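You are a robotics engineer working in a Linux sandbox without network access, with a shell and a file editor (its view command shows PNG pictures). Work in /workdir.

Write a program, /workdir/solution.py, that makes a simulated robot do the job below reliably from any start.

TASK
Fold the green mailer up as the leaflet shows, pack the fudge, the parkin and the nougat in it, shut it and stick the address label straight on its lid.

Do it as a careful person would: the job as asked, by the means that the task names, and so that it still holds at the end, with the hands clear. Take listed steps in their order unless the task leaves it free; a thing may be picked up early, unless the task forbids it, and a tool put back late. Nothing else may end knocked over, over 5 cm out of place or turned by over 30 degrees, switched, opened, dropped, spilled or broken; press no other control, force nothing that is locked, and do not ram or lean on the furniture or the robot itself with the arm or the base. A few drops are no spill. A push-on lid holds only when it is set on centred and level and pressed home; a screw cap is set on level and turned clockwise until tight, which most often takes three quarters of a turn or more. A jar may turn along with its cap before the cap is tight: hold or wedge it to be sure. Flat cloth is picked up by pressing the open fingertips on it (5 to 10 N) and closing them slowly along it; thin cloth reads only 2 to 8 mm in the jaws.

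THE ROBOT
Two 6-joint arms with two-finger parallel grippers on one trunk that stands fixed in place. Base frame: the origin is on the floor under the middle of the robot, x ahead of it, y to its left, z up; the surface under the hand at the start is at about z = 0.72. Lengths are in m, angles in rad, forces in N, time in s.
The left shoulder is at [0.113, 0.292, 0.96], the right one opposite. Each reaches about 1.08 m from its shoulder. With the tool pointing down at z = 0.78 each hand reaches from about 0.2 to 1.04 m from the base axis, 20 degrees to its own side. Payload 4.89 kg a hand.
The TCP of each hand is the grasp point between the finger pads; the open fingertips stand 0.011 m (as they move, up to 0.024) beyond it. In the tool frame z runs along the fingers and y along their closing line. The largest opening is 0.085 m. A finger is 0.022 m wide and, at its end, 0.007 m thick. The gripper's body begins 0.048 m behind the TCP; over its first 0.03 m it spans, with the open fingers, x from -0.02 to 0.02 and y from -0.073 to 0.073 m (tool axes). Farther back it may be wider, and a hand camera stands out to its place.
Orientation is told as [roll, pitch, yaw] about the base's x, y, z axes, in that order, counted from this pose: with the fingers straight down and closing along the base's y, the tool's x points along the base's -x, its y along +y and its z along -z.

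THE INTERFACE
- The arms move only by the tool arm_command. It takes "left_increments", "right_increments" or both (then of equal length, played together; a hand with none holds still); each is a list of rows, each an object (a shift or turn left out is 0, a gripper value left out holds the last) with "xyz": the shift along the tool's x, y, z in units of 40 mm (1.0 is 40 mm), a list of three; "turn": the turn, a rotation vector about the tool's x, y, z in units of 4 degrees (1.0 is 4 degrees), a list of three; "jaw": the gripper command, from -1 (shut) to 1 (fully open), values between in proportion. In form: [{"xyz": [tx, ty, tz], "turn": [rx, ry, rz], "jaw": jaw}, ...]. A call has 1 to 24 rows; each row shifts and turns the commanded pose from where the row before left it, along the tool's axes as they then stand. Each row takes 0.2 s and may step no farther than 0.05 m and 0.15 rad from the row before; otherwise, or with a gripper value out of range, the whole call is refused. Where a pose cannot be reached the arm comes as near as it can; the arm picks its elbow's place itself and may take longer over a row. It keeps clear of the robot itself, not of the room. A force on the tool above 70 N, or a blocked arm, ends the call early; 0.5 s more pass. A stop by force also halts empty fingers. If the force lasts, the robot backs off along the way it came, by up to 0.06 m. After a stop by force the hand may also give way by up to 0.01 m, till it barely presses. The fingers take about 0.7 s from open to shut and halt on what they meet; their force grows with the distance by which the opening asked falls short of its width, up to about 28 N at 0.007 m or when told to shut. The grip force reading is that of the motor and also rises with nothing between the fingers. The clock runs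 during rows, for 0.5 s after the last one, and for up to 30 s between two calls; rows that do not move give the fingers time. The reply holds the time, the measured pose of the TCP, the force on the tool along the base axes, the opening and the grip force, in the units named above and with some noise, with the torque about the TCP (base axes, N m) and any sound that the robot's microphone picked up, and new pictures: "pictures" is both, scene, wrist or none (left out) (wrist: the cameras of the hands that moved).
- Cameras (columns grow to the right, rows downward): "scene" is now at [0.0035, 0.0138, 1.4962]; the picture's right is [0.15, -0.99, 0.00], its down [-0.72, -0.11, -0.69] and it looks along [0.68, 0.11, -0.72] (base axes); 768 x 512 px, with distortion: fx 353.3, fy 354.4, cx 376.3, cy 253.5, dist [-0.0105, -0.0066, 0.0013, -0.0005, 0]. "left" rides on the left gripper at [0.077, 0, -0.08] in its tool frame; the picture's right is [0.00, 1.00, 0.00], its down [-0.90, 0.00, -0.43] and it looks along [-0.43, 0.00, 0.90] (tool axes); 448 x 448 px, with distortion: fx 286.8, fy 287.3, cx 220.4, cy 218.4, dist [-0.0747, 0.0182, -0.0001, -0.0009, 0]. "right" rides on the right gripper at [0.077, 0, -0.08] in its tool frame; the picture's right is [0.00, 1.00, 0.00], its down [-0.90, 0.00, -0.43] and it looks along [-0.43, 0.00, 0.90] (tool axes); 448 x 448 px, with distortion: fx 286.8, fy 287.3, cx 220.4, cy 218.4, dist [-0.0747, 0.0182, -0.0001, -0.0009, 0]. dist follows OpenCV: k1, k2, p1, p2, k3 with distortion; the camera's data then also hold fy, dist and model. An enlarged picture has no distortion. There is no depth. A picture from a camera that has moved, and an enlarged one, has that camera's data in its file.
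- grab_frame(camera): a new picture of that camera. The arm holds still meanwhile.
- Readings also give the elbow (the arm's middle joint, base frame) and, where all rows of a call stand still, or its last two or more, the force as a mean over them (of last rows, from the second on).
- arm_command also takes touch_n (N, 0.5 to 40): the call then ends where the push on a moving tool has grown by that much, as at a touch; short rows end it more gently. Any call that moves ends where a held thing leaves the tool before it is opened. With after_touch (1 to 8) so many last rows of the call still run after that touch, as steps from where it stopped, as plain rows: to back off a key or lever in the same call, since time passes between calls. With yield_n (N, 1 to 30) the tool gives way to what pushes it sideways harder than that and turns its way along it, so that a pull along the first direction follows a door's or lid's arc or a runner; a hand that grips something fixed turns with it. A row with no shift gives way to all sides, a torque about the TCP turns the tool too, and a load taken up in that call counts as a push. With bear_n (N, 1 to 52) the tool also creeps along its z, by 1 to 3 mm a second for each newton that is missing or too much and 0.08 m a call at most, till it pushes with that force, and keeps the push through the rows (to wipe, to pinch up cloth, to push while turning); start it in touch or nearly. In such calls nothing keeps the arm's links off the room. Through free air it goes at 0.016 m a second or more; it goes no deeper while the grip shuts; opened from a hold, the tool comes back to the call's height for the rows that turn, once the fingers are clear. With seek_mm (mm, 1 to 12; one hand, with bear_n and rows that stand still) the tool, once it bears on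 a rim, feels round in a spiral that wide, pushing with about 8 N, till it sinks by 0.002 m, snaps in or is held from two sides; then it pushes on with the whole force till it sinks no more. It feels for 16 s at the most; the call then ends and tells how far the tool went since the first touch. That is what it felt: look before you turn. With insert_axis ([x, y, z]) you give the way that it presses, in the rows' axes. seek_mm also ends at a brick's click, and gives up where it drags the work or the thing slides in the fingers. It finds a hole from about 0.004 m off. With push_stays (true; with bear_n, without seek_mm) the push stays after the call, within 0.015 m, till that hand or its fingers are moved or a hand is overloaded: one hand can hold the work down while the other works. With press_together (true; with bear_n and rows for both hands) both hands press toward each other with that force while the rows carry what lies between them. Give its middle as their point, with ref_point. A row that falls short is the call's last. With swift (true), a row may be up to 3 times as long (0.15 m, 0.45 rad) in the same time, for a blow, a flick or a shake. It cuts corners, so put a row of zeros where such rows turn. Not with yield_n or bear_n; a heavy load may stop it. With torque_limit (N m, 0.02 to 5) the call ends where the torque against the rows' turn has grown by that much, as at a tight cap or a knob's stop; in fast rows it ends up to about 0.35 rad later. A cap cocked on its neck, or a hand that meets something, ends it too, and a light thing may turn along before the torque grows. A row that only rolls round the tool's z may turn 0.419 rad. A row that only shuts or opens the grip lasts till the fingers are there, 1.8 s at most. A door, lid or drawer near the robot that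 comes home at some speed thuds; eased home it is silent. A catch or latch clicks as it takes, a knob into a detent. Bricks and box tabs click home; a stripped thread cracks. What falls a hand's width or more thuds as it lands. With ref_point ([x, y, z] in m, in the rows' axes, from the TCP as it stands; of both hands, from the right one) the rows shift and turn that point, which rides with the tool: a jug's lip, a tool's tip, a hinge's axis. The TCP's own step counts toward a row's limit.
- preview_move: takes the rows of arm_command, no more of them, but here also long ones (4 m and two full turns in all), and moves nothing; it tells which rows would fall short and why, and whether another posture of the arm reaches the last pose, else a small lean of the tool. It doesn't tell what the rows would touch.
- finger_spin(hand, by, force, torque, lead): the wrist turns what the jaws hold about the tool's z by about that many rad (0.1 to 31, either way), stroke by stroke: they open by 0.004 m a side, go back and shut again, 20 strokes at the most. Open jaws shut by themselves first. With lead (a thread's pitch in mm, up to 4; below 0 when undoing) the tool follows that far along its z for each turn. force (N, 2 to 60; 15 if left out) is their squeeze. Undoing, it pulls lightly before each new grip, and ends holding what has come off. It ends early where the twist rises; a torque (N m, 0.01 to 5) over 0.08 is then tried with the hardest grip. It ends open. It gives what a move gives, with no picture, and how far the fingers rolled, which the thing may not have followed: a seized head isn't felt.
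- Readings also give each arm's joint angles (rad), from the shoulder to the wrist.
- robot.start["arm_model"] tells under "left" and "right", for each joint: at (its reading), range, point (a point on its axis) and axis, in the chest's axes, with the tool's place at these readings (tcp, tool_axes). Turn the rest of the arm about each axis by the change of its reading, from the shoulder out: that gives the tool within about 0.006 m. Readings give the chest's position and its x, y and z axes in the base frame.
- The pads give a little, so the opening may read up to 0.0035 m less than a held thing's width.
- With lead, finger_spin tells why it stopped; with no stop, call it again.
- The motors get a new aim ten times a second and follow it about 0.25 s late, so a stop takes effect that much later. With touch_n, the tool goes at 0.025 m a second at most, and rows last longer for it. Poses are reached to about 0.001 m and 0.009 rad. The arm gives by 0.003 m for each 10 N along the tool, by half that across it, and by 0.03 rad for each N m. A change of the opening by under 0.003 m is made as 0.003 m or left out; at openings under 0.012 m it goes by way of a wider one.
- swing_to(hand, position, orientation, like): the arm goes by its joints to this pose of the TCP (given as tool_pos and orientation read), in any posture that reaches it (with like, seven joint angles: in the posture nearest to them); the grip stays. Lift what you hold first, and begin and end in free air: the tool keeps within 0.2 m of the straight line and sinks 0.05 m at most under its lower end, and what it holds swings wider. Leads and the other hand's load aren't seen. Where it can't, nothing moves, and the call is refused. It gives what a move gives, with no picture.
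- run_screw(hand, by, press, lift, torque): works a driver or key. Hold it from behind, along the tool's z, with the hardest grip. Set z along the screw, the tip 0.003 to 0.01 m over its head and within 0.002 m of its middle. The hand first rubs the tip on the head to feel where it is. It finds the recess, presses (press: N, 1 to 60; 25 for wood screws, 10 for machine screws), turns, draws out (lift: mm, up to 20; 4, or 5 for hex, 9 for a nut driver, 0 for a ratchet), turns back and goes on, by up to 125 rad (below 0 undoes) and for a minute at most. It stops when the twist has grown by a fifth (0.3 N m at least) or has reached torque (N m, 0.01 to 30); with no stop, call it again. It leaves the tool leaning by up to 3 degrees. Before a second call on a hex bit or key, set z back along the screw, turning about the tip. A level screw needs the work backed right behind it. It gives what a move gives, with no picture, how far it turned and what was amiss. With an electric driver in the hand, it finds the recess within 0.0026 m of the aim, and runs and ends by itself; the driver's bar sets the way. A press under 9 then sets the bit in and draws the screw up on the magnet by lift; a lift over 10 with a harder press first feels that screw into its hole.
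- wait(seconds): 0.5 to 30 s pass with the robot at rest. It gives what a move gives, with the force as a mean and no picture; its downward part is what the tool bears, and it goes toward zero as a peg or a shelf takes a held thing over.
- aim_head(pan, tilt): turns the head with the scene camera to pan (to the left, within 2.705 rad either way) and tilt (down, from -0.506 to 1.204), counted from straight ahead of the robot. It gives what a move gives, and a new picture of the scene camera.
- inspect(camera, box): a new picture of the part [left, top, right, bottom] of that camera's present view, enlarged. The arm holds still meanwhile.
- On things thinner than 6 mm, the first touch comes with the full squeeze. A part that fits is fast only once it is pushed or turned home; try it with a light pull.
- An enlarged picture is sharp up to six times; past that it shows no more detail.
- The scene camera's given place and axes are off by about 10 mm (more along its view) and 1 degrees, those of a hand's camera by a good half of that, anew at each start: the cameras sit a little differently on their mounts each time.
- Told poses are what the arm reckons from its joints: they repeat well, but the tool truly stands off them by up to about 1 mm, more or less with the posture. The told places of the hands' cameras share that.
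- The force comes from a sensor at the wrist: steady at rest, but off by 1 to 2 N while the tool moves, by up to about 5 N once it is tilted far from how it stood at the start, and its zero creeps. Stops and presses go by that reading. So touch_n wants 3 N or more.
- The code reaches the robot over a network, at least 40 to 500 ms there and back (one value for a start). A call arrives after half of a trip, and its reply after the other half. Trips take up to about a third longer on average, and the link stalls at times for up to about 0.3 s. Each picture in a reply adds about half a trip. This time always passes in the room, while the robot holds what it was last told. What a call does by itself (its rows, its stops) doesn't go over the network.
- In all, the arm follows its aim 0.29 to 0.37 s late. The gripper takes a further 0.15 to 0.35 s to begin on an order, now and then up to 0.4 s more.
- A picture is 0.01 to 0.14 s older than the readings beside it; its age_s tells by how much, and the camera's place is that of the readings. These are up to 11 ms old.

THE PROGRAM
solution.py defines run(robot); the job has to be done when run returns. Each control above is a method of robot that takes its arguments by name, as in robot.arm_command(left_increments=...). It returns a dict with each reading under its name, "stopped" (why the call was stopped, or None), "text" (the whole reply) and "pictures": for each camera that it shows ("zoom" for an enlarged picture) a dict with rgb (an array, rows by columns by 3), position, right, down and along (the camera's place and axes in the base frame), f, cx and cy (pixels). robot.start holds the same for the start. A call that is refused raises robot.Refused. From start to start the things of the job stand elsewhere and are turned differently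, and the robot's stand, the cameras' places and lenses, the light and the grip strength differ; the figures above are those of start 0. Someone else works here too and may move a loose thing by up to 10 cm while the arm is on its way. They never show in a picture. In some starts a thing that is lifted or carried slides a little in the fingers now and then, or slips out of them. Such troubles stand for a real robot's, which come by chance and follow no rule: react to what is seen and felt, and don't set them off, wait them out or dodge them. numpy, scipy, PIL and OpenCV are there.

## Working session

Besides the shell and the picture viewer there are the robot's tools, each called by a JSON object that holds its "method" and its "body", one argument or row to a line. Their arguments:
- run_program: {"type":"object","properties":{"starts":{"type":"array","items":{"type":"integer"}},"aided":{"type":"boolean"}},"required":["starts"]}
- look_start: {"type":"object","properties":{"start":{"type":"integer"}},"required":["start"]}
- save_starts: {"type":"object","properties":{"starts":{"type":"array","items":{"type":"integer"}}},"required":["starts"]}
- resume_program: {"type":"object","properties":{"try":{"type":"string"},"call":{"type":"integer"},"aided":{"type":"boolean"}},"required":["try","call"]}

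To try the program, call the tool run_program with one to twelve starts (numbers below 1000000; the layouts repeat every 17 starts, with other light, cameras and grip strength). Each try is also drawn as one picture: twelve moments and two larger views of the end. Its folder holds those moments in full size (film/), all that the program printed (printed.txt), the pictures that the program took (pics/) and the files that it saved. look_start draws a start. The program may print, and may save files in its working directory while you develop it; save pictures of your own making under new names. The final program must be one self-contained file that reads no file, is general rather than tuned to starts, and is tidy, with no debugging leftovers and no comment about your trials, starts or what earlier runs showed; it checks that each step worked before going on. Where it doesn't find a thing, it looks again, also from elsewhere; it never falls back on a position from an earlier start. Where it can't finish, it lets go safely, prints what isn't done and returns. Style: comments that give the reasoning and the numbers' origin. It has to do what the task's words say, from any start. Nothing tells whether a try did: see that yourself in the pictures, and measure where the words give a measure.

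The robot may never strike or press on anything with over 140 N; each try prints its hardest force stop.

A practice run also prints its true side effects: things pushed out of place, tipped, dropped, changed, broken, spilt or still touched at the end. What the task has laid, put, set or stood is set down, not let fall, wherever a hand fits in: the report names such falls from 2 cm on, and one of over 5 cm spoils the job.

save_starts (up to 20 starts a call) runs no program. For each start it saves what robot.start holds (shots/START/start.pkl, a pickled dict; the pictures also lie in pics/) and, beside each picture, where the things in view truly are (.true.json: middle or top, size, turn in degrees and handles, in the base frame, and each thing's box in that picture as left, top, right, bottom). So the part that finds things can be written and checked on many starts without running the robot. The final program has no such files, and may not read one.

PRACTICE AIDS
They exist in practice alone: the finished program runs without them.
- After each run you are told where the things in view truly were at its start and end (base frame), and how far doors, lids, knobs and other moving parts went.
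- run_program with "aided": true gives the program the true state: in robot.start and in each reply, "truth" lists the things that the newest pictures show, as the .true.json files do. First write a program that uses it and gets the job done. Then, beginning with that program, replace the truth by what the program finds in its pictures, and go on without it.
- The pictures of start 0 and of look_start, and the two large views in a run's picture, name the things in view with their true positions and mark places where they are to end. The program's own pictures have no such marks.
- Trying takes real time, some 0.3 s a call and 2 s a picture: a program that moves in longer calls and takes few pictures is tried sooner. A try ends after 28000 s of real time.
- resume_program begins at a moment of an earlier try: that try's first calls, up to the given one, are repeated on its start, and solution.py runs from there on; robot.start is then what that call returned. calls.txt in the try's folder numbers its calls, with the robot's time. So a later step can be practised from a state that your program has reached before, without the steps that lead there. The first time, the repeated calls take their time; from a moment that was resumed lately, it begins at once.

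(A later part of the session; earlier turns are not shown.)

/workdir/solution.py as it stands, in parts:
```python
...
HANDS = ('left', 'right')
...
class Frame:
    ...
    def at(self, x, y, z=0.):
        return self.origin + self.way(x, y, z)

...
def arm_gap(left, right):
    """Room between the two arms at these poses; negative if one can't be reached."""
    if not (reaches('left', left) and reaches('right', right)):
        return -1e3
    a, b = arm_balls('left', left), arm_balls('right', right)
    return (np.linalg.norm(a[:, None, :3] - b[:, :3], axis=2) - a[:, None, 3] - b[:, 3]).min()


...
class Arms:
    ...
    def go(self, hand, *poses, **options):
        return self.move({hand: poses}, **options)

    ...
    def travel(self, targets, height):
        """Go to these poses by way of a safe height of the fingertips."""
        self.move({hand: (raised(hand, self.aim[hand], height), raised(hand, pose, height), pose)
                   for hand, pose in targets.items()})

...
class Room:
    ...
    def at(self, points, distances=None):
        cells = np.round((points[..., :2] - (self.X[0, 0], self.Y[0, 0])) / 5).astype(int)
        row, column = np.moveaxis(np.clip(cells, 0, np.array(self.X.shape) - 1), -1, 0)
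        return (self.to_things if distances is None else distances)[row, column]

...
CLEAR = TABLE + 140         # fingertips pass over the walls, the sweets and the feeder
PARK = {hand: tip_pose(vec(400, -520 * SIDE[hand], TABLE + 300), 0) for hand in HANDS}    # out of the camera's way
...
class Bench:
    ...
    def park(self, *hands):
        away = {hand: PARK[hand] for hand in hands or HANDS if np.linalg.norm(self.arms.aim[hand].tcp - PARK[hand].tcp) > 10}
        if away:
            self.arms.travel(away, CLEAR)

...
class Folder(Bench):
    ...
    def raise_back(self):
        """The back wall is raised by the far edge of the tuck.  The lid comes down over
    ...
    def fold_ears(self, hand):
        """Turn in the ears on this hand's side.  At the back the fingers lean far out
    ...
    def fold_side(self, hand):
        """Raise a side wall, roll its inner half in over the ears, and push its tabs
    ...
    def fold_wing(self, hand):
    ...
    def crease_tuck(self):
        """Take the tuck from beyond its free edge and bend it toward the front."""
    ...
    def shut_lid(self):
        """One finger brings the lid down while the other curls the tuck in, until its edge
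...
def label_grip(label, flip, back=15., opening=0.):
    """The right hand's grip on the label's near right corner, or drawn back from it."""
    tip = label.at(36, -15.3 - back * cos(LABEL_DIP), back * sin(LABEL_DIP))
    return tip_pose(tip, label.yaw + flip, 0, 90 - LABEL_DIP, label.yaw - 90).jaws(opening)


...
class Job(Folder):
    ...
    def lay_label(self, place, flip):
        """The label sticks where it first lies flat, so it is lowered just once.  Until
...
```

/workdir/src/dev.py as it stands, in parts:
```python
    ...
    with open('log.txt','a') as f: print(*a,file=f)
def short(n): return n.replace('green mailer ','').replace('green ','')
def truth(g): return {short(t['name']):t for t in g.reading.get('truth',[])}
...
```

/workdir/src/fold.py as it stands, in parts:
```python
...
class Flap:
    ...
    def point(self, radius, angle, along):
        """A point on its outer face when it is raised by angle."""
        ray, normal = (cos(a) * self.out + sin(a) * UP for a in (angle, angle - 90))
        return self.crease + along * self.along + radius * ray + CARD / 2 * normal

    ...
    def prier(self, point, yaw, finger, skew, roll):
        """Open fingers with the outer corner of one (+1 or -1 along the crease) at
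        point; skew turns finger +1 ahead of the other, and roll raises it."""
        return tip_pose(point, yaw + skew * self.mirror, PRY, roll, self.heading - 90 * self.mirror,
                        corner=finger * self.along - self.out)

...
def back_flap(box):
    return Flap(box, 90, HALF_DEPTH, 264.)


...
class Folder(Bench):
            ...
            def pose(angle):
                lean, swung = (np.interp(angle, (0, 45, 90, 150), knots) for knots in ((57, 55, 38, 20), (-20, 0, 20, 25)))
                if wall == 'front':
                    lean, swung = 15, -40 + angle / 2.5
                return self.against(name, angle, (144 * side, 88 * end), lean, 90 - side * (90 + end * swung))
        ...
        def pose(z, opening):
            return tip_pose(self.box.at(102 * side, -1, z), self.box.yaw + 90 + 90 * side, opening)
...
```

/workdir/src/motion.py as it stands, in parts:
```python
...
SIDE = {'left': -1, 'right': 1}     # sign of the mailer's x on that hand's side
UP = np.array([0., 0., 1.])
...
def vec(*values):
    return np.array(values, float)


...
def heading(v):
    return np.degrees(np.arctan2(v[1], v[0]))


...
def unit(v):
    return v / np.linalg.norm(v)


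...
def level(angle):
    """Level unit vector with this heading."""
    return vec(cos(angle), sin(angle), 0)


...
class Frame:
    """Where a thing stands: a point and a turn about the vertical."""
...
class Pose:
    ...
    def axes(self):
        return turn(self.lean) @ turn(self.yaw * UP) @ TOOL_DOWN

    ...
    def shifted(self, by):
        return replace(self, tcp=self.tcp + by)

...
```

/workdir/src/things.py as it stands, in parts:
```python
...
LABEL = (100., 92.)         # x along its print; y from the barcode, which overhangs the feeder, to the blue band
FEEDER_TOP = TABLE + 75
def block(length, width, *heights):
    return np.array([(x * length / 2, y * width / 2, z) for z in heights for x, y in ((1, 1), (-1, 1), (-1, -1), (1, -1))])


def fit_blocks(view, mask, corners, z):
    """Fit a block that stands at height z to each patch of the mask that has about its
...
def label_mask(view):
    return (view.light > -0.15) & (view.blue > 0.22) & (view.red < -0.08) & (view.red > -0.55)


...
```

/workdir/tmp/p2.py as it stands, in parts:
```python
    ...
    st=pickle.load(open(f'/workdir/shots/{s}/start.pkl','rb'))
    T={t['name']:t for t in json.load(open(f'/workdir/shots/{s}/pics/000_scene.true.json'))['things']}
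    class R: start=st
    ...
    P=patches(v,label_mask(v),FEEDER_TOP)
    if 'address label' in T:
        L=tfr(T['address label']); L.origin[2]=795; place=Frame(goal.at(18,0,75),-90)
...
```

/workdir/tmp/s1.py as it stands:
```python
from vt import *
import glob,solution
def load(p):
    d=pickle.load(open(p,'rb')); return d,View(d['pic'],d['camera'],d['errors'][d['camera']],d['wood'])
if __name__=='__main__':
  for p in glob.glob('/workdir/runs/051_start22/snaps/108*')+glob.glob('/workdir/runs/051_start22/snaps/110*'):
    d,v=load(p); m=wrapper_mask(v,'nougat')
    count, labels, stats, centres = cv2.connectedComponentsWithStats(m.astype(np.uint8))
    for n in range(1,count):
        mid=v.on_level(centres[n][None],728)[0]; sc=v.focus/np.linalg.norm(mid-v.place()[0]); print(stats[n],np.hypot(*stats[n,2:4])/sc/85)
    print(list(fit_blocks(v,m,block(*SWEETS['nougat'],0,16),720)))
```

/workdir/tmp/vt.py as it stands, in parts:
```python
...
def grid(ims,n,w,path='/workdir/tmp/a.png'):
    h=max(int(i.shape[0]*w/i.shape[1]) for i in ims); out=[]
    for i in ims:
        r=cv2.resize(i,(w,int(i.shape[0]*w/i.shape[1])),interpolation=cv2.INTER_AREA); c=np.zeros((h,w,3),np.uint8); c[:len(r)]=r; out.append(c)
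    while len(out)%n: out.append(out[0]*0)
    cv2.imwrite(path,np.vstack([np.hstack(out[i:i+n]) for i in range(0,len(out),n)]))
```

View /workdir/tmp/a.png

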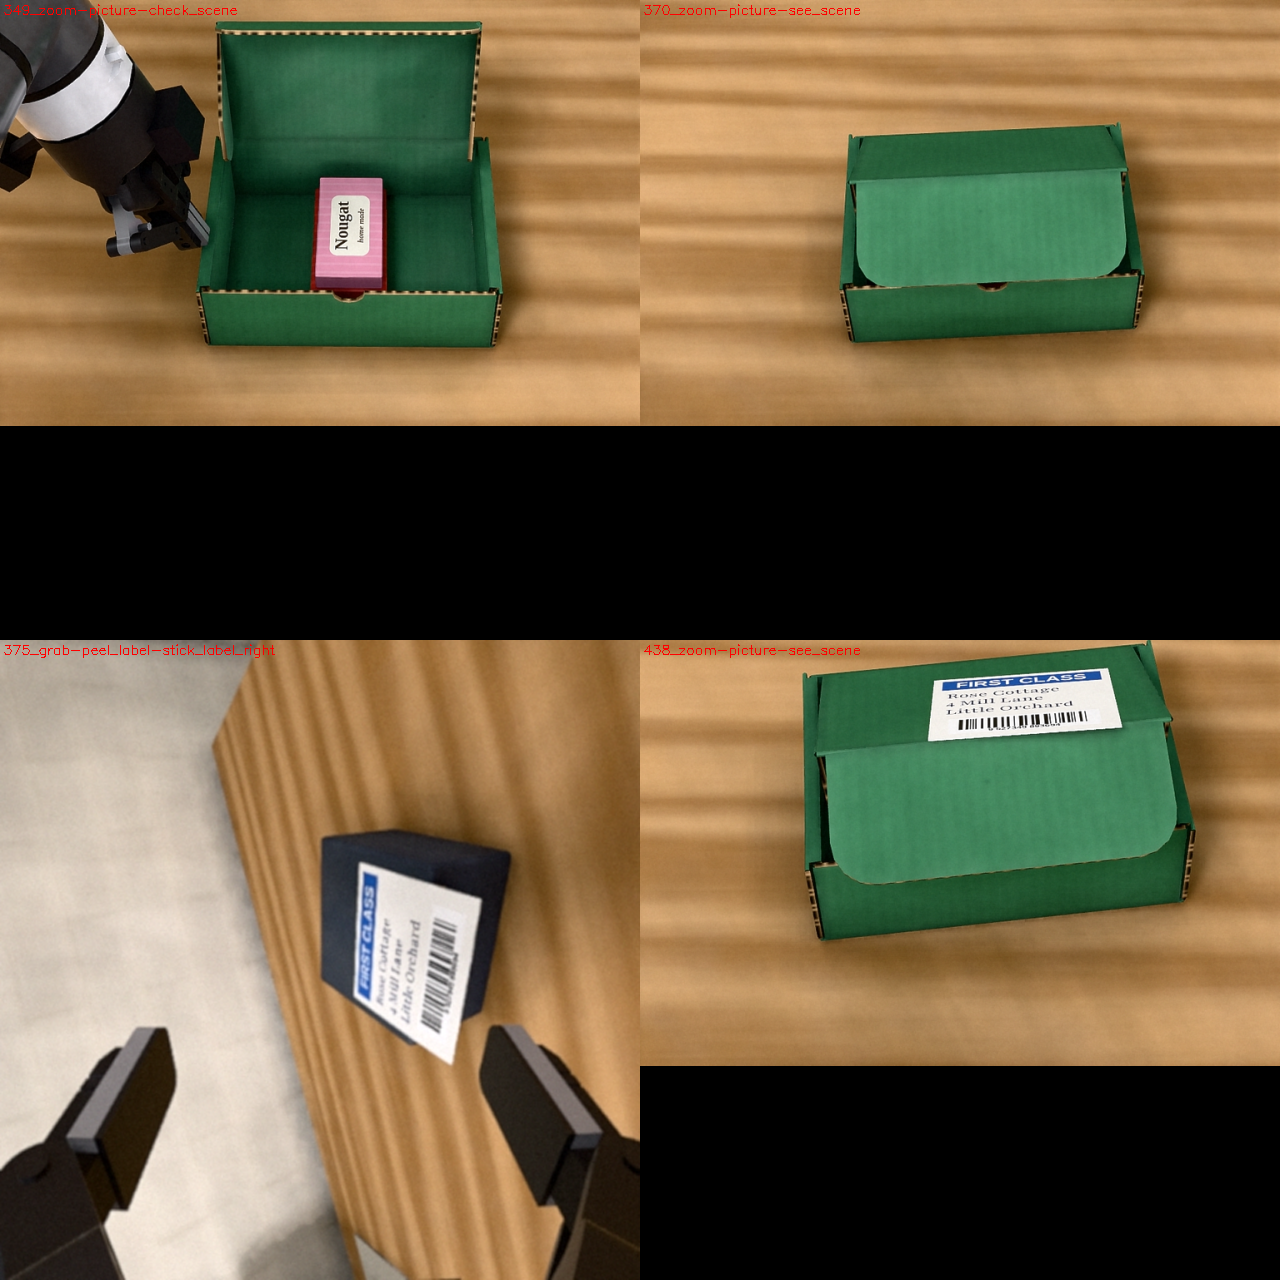

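```bash
cd /workdir; cat > tmp/s2.py <<'E'
from s1 import *
for c in (375,383,391):
    p,=glob.glob(f'/workdir/runs/051_start30/snaps/{c}*'); d,v=load(p); m=label_mask(v)
    print(v.wood,[(round(a,2),fr.origin.round(1),round(fr.yaw,1)) for a,fr in fit_blocks(v,m,block(*LABEL,0),FEEDER_TOP)])
    if c==375: ims=[d['pic']['rgb'][:,:,::-1],np.dstack([m*np.uint8(255)]*3)]
p,=glob.glob(f'/workdir/runs/051_start30/snaps/373*'); d,v=load(p); m=label_mask(v); ims+=[d['pic']['rgb'][:,:,::-1],np.dstack([m*np.uint8(255)]*3)]
grid(ims,4,400)
def span(hand,pose):
    mirror = vec(1, SIDE[hand], 1); pan_axis = vec(60, -420, 960)
    tcp, z = pose.tcp * mirror, pose.axes[:, 2] * mirror
    wrist3 = tcp - 242 * z; out = wrist3 - pan_axis
    pan = heading(out) - np.degrees(np.arcsin(134 / np.hypot(*out[:2])))
    ahead, across = level(pan), level(pan + 90); link = unit(np.cross(z, across))
    wrist1 = wrist3 - 100 * link - 127 * across
    return np.hypot((wrist1 - pan_axis) @ ahead, wrist1[2] - pan_axis[2])
box=Frame(vec(481.6,120.5,720),-90.3); flap=back_flap(box); print(span('right',flap.prier(flap.point(273,0,45),180,1,6,0).shifted(25*UP)))
E
cd tmp; python3 s2.py
```

```text
[ 0.29901463 -0.47098586  4.8790946 ] [(np.float64(0.67), array([ 858.5, -231.5,  795. ]), np.float64(61.3)), (np.float64(27.42), array([ 832.2, -156.5,  795. ]), np.float64(32.1)), (np.float64(31.94), array([1056.6,   52.3,  795. ]), np.float64(36.4))]
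[ 0.29944086 -0.474328    4.7897367 ] [(np.float64(0.81), array([ 858.7, -231.5,  795. ]), np.float64(61.3)), (np.float64(27.81), array([ 830.9, -156.8,  795. ]), np.float64(32.1)), (np.float64(32.08), array([1056. ,   52.4,  795. ]), np.float64(36.4))]
[ 0.30030784 -0.4731905   4.79767   ] [(np.float64(0.75), array([ 859. , -231.3,  795. ]), np.float64(61.4)), (np.float64(27.64), array([ 829.6, -157.1,  795. ]), np.float64(32.1)), (np.float64(32.17), array([1061.1,   54.4,  795. ]), np.float64(36.2))]
840.8744879954527
```

View /workdir/tmp/a.png

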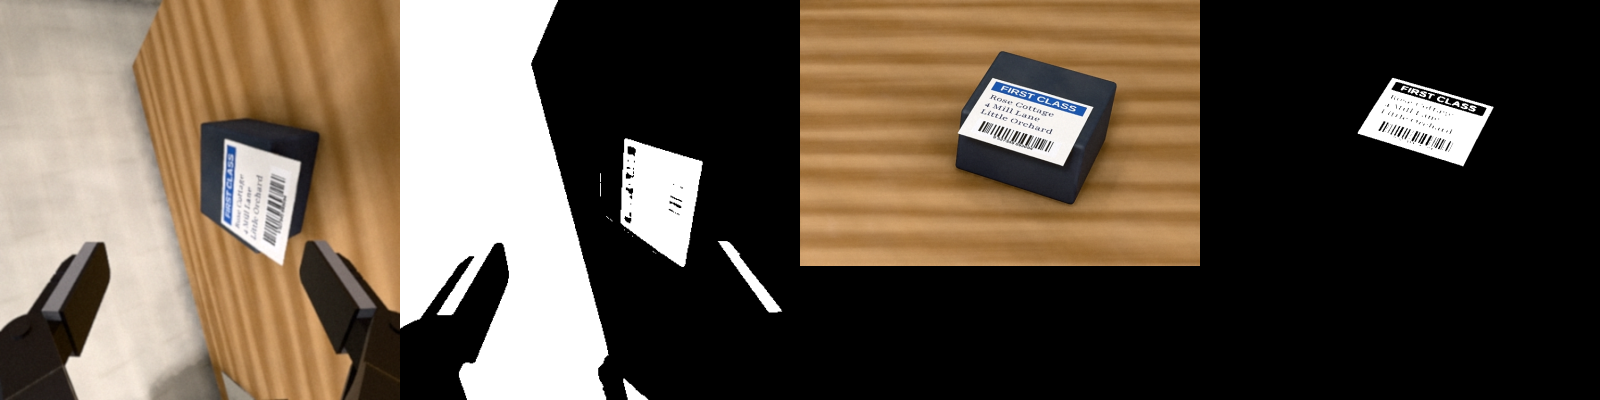

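```bash
cd /workdir; cat tmp/p2.py; cat > tmp/l1.py <<'E'
from vt import *
for s in range(17):
    T={t['name'].replace('green mailer ','').replace('green ',''):t for t in json.load(open(f'/workdir/shots/{s}/pics/000_scene.true.json'))} if 0 else None
    import glob
    f=glob.glob(f'/workdir/shots/{s}/**/*scene*.true.json',recursive=True)[0]; J=json.load(open(f)); J=J if isinstance(J,list) else J.get('things',J)
    T={t['name']:t for t in J}
    print(s,*[f"{n.split()[-1][:6]}=({t['centre'][0]*1000:.0f},{t['centre'][1]*1000:.0f},{t['yaw']:.0f})" for n,t in T.items() if n in('green mailer','fudge','parkin','nougat','address label') or 'leaflet' in n])
E
cd tmp; python3 l1.py
```

```text
from vt import *
class Stop(Exception): pass
for s in range(int(sys.argv[1]),int(sys.argv[2])):
    st=pickle.load(open(f'/workdir/shots/{s}/start.pkl','rb'))
    T={t['name']:t for t in json.load(open(f'/workdir/shots/{s}/pics/000_scene.true.json'))['things']}
    class R: start=st
    j=Job(R); v=j.eyes.scene; j.eyes.grab=lambda c:v; j.park=lambda *a:None
    t0=time.time()
    j.box=j.find_blank(); goal=j.workplace(); room=Room(v,j.box); r,way=next(room.ways(j.box,goal))
    o=f'{s:2d} goal {goal.origin[:2]} room {r:.0f}'
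    p=plan_front(j.box); o+=f' front {p[0]:.0f} {p[1:3]}'
    if p[0]<10: o+=f' shift {room.shift_nearer(j.box,goal).round()}'; j.box=Frame(j.box.origin+0.8*room.shift_nearer(j.box,goal),j.box.yaw); o+=f' {plan_front(j.box)[0]:.0f}'
    o+=' goal:'+''.join(n[0] for n in SWEETS if n in T and lies_on([goal],tfr(T[n]),n,30))+' way:'+''.join(n[0] for n in SWEETS if n in T and lies_on(way,tfr(T[n]),n,-3))
    cnt=[0]; ways=room.ways
    def counted(a,b):
        for x in ways(a,b): cnt[0]+=1; cnt[1:]=[x[0]]; yield x
    room.ways=counted
    def om(h,p): raise Stop(h)
    j.onto_mailer=om
    try: j.drag(room,goal)
    except Stop as e: o+=f' drag {e} {cnt[0]} {cnt[1]:.0f}'
    except Failed: o+=' NODRAG'
    for n in SWEETS:
        P=patches(v,wrapper_mask(v,n),TABLE+8)
        o+=f' {n[0]}'+str([int(np.linalg.norm(p[:2]-tfr(T[n]).origin[:2])) for p in P] if n in T else '?')
    P=patches(v,label_mask(v),FEEDER_TOP)
    if 'address label' in T:
        L=tfr(T['address label']); L.origin[2]=795; place=Frame(goal.at(18,0,75),-90)
        o+=' L'+str([int(np.linalg.norm(p[:2]-L.origin[:2])) for p in P])+str([f for f in (180,0) if reaches('right',*[label_grip(at,f,back).shifted(z*UP) for at in (L,place) for back in (15,55) for z in (0,80)])])
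    print(o,f'{time.time()-t0:.1f}s')
0 mailer=(650,95,-128) fudge=(744,534,142) parkin=(876,477,165) nougat=(885,560,175) label=(806,-307,-115)
1 mailer=(591,230,142) fudge=(977,325,-167) parkin=(944,507,41) nougat=(790,374,-149) label=(805,-281,-122)
2 mailer=(684,34,61) fudge=(587,421,-67) parkin=(748,395,92) nougat=(901,270,143) label=(837,-301,-115)
3 mailer=(637,134,127) fudge=(734,418,-176) parkin=(857,217,-87) nougat=(798,533,-154) label=(625,-342,-127)
4 mailer=(669,-73,-178) fudge=(725,219,-57) parkin=(956,102,69) nougat=(851,148,-84) label=(717,-502,-61)
5 mailer=(822,-105,100) fudge=(540,130,91) parkin=(801,267,141) nougat=(652,203,-138) label=(763,-472,-52)
6 mailer=(613,27,59) fudge=(707,342,169) parkin=(700,500,-179) nougat=(849,387,131) label=(631,-260,-119)
7 mailer=(679,-105,64) fudge=(812,266,82) parkin=(910,312,-86) nougat=(912,149,-83) label=(849,-454,-97)
8 mailer=(670,-96,131) fudge=(534,347,170) parkin=(776,218,2) nougat=(712,418,78) label=(717,-420,-96)
9 mailer=(701,139,161) fudge=(681,388,142) parkin=(721,535,2) nougat=(832,443,-60) label=(855,-322,-119)
10 mailer=(725,-116,-1) fudge=(934,23,6) parkin=(958,163,-121) nougat=(903,399,-135) label=(729,-435,-129)
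11 mailer=(473,53,-151) fudge=(538,366,111) parkin=(814,197,99) nougat=(702,399,104) label=(745,-392,-62)
12 mailer=(620,-34,139) fudge=(616,228,98) parkin=(744,270,-150) nougat=(824,430,26) label=(697,-416,-61)
13 mailer=(633,70,-147) fudge=(658,487,-156) parkin=(715,327,-128) nougat=(909,397,-7) label=(862,-232,-118)
14 mailer=(601,121,-104) fudge=(533,346,25) parkin=(830,299,-42) nougat=(699,517,-170) label=(639,-348,-90)
15 mailer=(652,-33,-13) fudge=(522,362,-112) parkin=(638,496,-125) nougat=(715,370,125) label=(645,-332,-70)
16 mailer=(534,113,-15) fudge=(486,531,149) parkin=(789,434,-81) nougat=(784,570,-13) label=(589,-242,-123)
```

```bash
cd /workdir/tmp; python3 p2.py 0 17; python3 - <<'E'
import json
J=json.load(open('/workdir/shots/4/pics/000_scene.true.json'))
print([ (t['name'],t.get('centre'),t.get('size'),t.get('yaw')) for t in J['things'] if 'mailer' not in t['name']]); print(J.keys())
E
```

```text
 0 goal [480.   0.] room 36 front 32 ('left', 1) goal: way: drag left 1 36 f[20] p[31] n[22] L[10, 712, 814, 828][180, 0] 1.9s
 1 goal [480.   0.] room 47 front 32 ('left', -1) goal: way: drag left 1 47 f[36] p[53] n[26] L[37, 932, 632, 555][180, 0] 1.2s
 2 goal [480.   0.] room 55 front 32 ('right', 1) goal: way: drag right 1 55 f[8] p[14] n[32, 39, 744] L[13, 957, 927, 611][180, 0] 2.0s
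 3 goal [480.  70.] room 35 front 32 ('left', -1) goal:p way: drag left 1 35 f[27] p[34] n[27] L[39, 1051, 743, 394][180, 0] 1.8s
 4 goal [480.   0.] room 29 front 32 ('left', -1) goal:fn way: drag right 1 29 f[7] p[8] n[6, 699, 702] L[17, 685, 703, 1207][180, 0] 1.6s
 5 goal [480.   0.] room 0 front -1000 () shift [-120.   -3.    0.] 2 goal:fn way:fn drag right 1 0 f[14] p[14] n[15] L[28, 726, 633, 664][180, 0] 1.8s
 6 goal [480. 110.] room 25 front 32 ('right', 1) goal: way: drag left 1 25 f[34] p[42] n[41] L[22, 912, 631, 907][180, 0] 2.2s
 7 goal [480.   0.] room 36 front 30 ('right', 1) goal: way: drag right 1 36 f[17] p[24] n[23, 711, 711, 703] L[29, 642, 698, 581][180, 0] 1.7s
 8 goal [480.   0.] room 43 front 32 ('left', 1) goal: way: drag right 1 43 f[25] p[24] n[27] L[9, 1041, 642, 783][180, 0] 2.0s
 9 goal [480.   0.] room 43 front 32 ('left', 1) goal: way: drag left 1 43 f[38] p[43] n[42] L[417, 45, 356, 605][180, 0] 1.5s
10 goal [485.   0.] room 35 front 32 ('right', 1) goal: way: drag right 1 35 f[41] p[42] n[23, 92] L[32, 514, 649, 700][180, 0] 1.2s
11 goal [480.   0.] room 35 front 32 ('left', -1) goal: way: drag left 1 35 f[6] p[9] n[5, 400, 459] L[10, 581, 771, 769][180, 0] 1.6s
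12 goal [480.   0.] room 28 front 32 ('left', 1) goal:f way: drag right 1 28 f[3] p[1] n[5] L[1, 726, 640, 668][180, 0] 2.1s
13 goal [480.   0.] room 35 front 32 ('left', -1) goal: way: drag left 1 35 f[11] p[8] n[10] L[7, 771, 515, 721][180, 0] 1.7s
14 goal [480.  50.] room 25 front 32 ('left', 1) goal:f way: drag left 1 25 f[21] p[26] n[29] L[14, 638, 705, 849][180, 0] 1.3s
15 goal [480.  70.] room 0 front 32 ('right', 1) goal:f way:f drag right 1 0 f[13] p[19] n[14] L[9, 322, 601, 681][180, 0] 1.4s
16 goal [480. 140.] room 35 front 32 ('right', 1) goal: way: drag left 1 35 f[8] p[12] n[9] L[5, 695, 751, 785][180, 0] 1.6s
[('fudge', [0.725, 0.219, 0.728], [0.095, 0.052, 0.016], -57.0), ('parkin', [0.956, 0.102, 0.728], [0.088, 0.055, 0.016], 69.0), ('nougat', [0.851, 0.148, 0.728], [0.085, 0.048, 0.016], -84.0), ('address label', [0.717, -0.502, 0.795], [0.1, 0.092, 0.0], -61.0)]
dict_keys(['time_s', 'things'])
```

```bash
cd /workdir; mkdir -p old/src_ctx5; cp src/*.py old/src_ctx5/; cat > tmp/dry.py <<'E'
from vt import *
import solution as S
def margins(hand,pose):
    mirror = vec(1, SIDE[hand], 1); pan_axis = vec(60, -420, 960)
    tcp, x, z = pose.tcp * mirror, pose.axes[:, 0] * mirror, pose.axes[:, 2] * mirror
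    wrist3 = tcp - 242 * z; out = wrist3 - pan_axis
    pan = heading(out) - np.degrees(np.arcsin(134 / max(135,np.hypot(*out[:2]))))
    ahead, across = level(pan), level(pan + 90); link = unit(np.cross(z, across))
    wrist1 = wrist3 - 100 * link - 127 * across
    span=np.hypot((wrist1 - pan_axis) @ ahead, wrist1[2] - pan_axis[2])
    return 813-span, np.degrees(np.arccos(np.clip(x@link,-1,1)))-5, min(wrist1[2],wrist3[2]-100*link[2])-720-62, np.degrees(np.arccos(abs(z@across)))
class Fake(Arms):
    def __init__(s):
        s.aim=dict(PARK); s.pressing=set(); s.sounds=[]; s.log=[]; s.reading={'text':''}
    def call(s,*a,**k): return {}
    def measured(s,h): return s.aim[h]
    def opening(s,h): return max(s.aim[h].opening,9)
    def force(s,h): s.k=getattr(s,'k',0)+1; return np.zeros(3)
    def feel(s,h,way,*a): s.go(h,s.aim[h].shifted(0.75*way)); return True
    def _play(s,part,o):
        for i in range(len(next(iter(part.values())))):
            for h in part: s.aim[h]=part[h][i]
            s.log.append((dict(s.aim),list(part)))
        s.sounds+=['click']*2
        return False
class J(Job):
    def __init__(s,box):
        s.arms=Fake(); s.box=s.goal=box; s.folds={'front':83}; s.locked=set(); s.packed=[]
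    def check(s): pass
    def pry(s,hand,flap,along,yaw,squeeze):
        c=flap.point(flap.length+9,0,along+35); st=flap.prier(c,yaw,1,6,0); s.arms.travel({hand:st.shifted(25*UP)},CLEAR); s.arms.go(hand,st)
        roll=np.degrees(np.arcsin((flap.pried-1)/70)); s.arms.go(hand,flap.prier(c-12*flap.out+flap.pried*UP,yaw,1,6,roll),flap.prier(c-12*flap.out-68*flap.along,yaw,-1,-6,roll))
        return np.degrees(np.arcsin((flap.pried+8)/flap.length))
def report(j,name):
    j.park(); L=j.arms.log; j.arms.log=[]
    M=np.array([margins(h,a[h]) for a,hs in L for h in hs]).min(0)
    G=[arm_gap(a['left'],a['right']) for a,_ in L[::2]]; g=min(x for x in G if x>-999)
    bad='*' if M[0]<8 or M[1]<3 or M[2]<10 or g<0 else ' '
    print(f'  {name}:{M[0]:.0f}/{M[1]:.0f}/{g:.0f}{bad}',end='')
def dry(x,y,yaw):
    j=J(Frame(vec(x,y,720),yaw)); print(f'\n({x},{y},{yaw})',end='')
    j.raise_back(); j.folds.update(back=80,lid=0); report(j,'back')
    for h in HANDS: j.fold_ears(h); j.folds.update({f'{h} {w} ear':86 for w in('front','back')}); report(j,h[0]+'ear')
    for h in HANDS[::-1]: j.fold_side(h); j.locked.add(h); j.folds.update({h+' outer':90,h+' top':83,h+' inner':97,'front':89,'back':89}); report(j,h[0]+'side')
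    for h in HANDS: j.fold_wing(h); j.folds[h+' wing']=97; report(j,h[0]+'wing')
    j.crease_tuck(); j.folds['tuck']=49; report(j,'tuck'); j.shut_lid(); report(j,'shut')
    j.eyes=type('E',(),{'zoom':lambda *a:None})(); pl=Frame(j.box.at(18,0,75),yaw); j.arms.aim['right']=label_grip(pl,180).shifted(80*UP)
    try: j.lay_label(pl,180); report(j,'label')
    except Exception as e: print('label',repr(e)[:30],end='')
if __name__=='__main__':
    for g in eval(sys.argv[1]): dry(*g)
E
cd tmp; python3 dry.py "[(480,0,-90),(480,70,-90),(480,140,-90),(480,50,-98),(480,80,-104),(480,110,-109),(450,80,-98),(450,110,-102),(500,0,-90)]"
```

```text
(480,0,-90)  back:23/6/103   lear:310/110/50   rear:310/110/50   rside:364/80/44   lside:364/80/35   lwing:284/99/124   rwing:284/99/124   tuck:203/91/99   shut:-7/95/85*  label:264/110/40 
(480,70,-90)  back:-7/10/103*  lear:301/116/50   rear:310/102/50   rside:322/90/44   lside:319/70/35   lwing:275/107/124   rwing:283/89/124   tuck:163/89/99   shut:-39/89/85*  label:313/102/40 
(480,140,-90)  back:-47/15/103*  lear:269/122/50   rear:295/94/50   rside:269/91/44   lside:269/58/35   lwing:259/115/124   rwing:268/78/124   tuck:119/78/99   shut:-75/78/84*  label:357/94/40 
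(480,50,-98)  back:24/14/103   lear:245/123/50   rear:372/96/50   rside:339/94/44   lside:340/65/35   lwing:221/115/124   rwing:344/83/124   tuck:184/83/99   shut:0/83/85*  label:302/96/40 
(480,80,-104)  back:32/20/103   lear:202/132/50   rear:389/86/50   rside:319/84/42   lside:324/55/35   lwing:179/127/124   rwing:386/72/124   tuck:174/72/91   shut:8/72/78   label:325/87/40 
(480,110,-109)  back:38/26/103   lear:168/125/50   rear:381/78/50   rside:296/76/38   lside:305/46/35   lwing:146/120/124   rwing:401/63/124   tuck:162/63/79   shut:13/63/64   label:338/78/40 
(450,80,-98)  back:34/17/103   lear:272/128/50   rear:398/94/50   rside:337/91/44   lside:340/59/35   lwing:247/120/124   rwing:370/79/124   tuck:185/79/99   shut:8/79/85   label:344/94/40 
(450,110,-102)  back:34/22/103   lear:241/127/50   rear:395/86/50   rside:314/83/42   lside:320/51/35   lwing:218/122/124   rwing:395/70/124   tuck:171/70/88   shut:8/70/74   label:366/86/40 
(500,0,-90)  back:9/5/103   lear:290/109/50   rear:290/109/50   rside:348/80/44   lside:348/80/35   lwing:264/98/124   rwing:264/98/124   tuck:189/91/99   shut:-24/94/85*  label:250/109/40 
```

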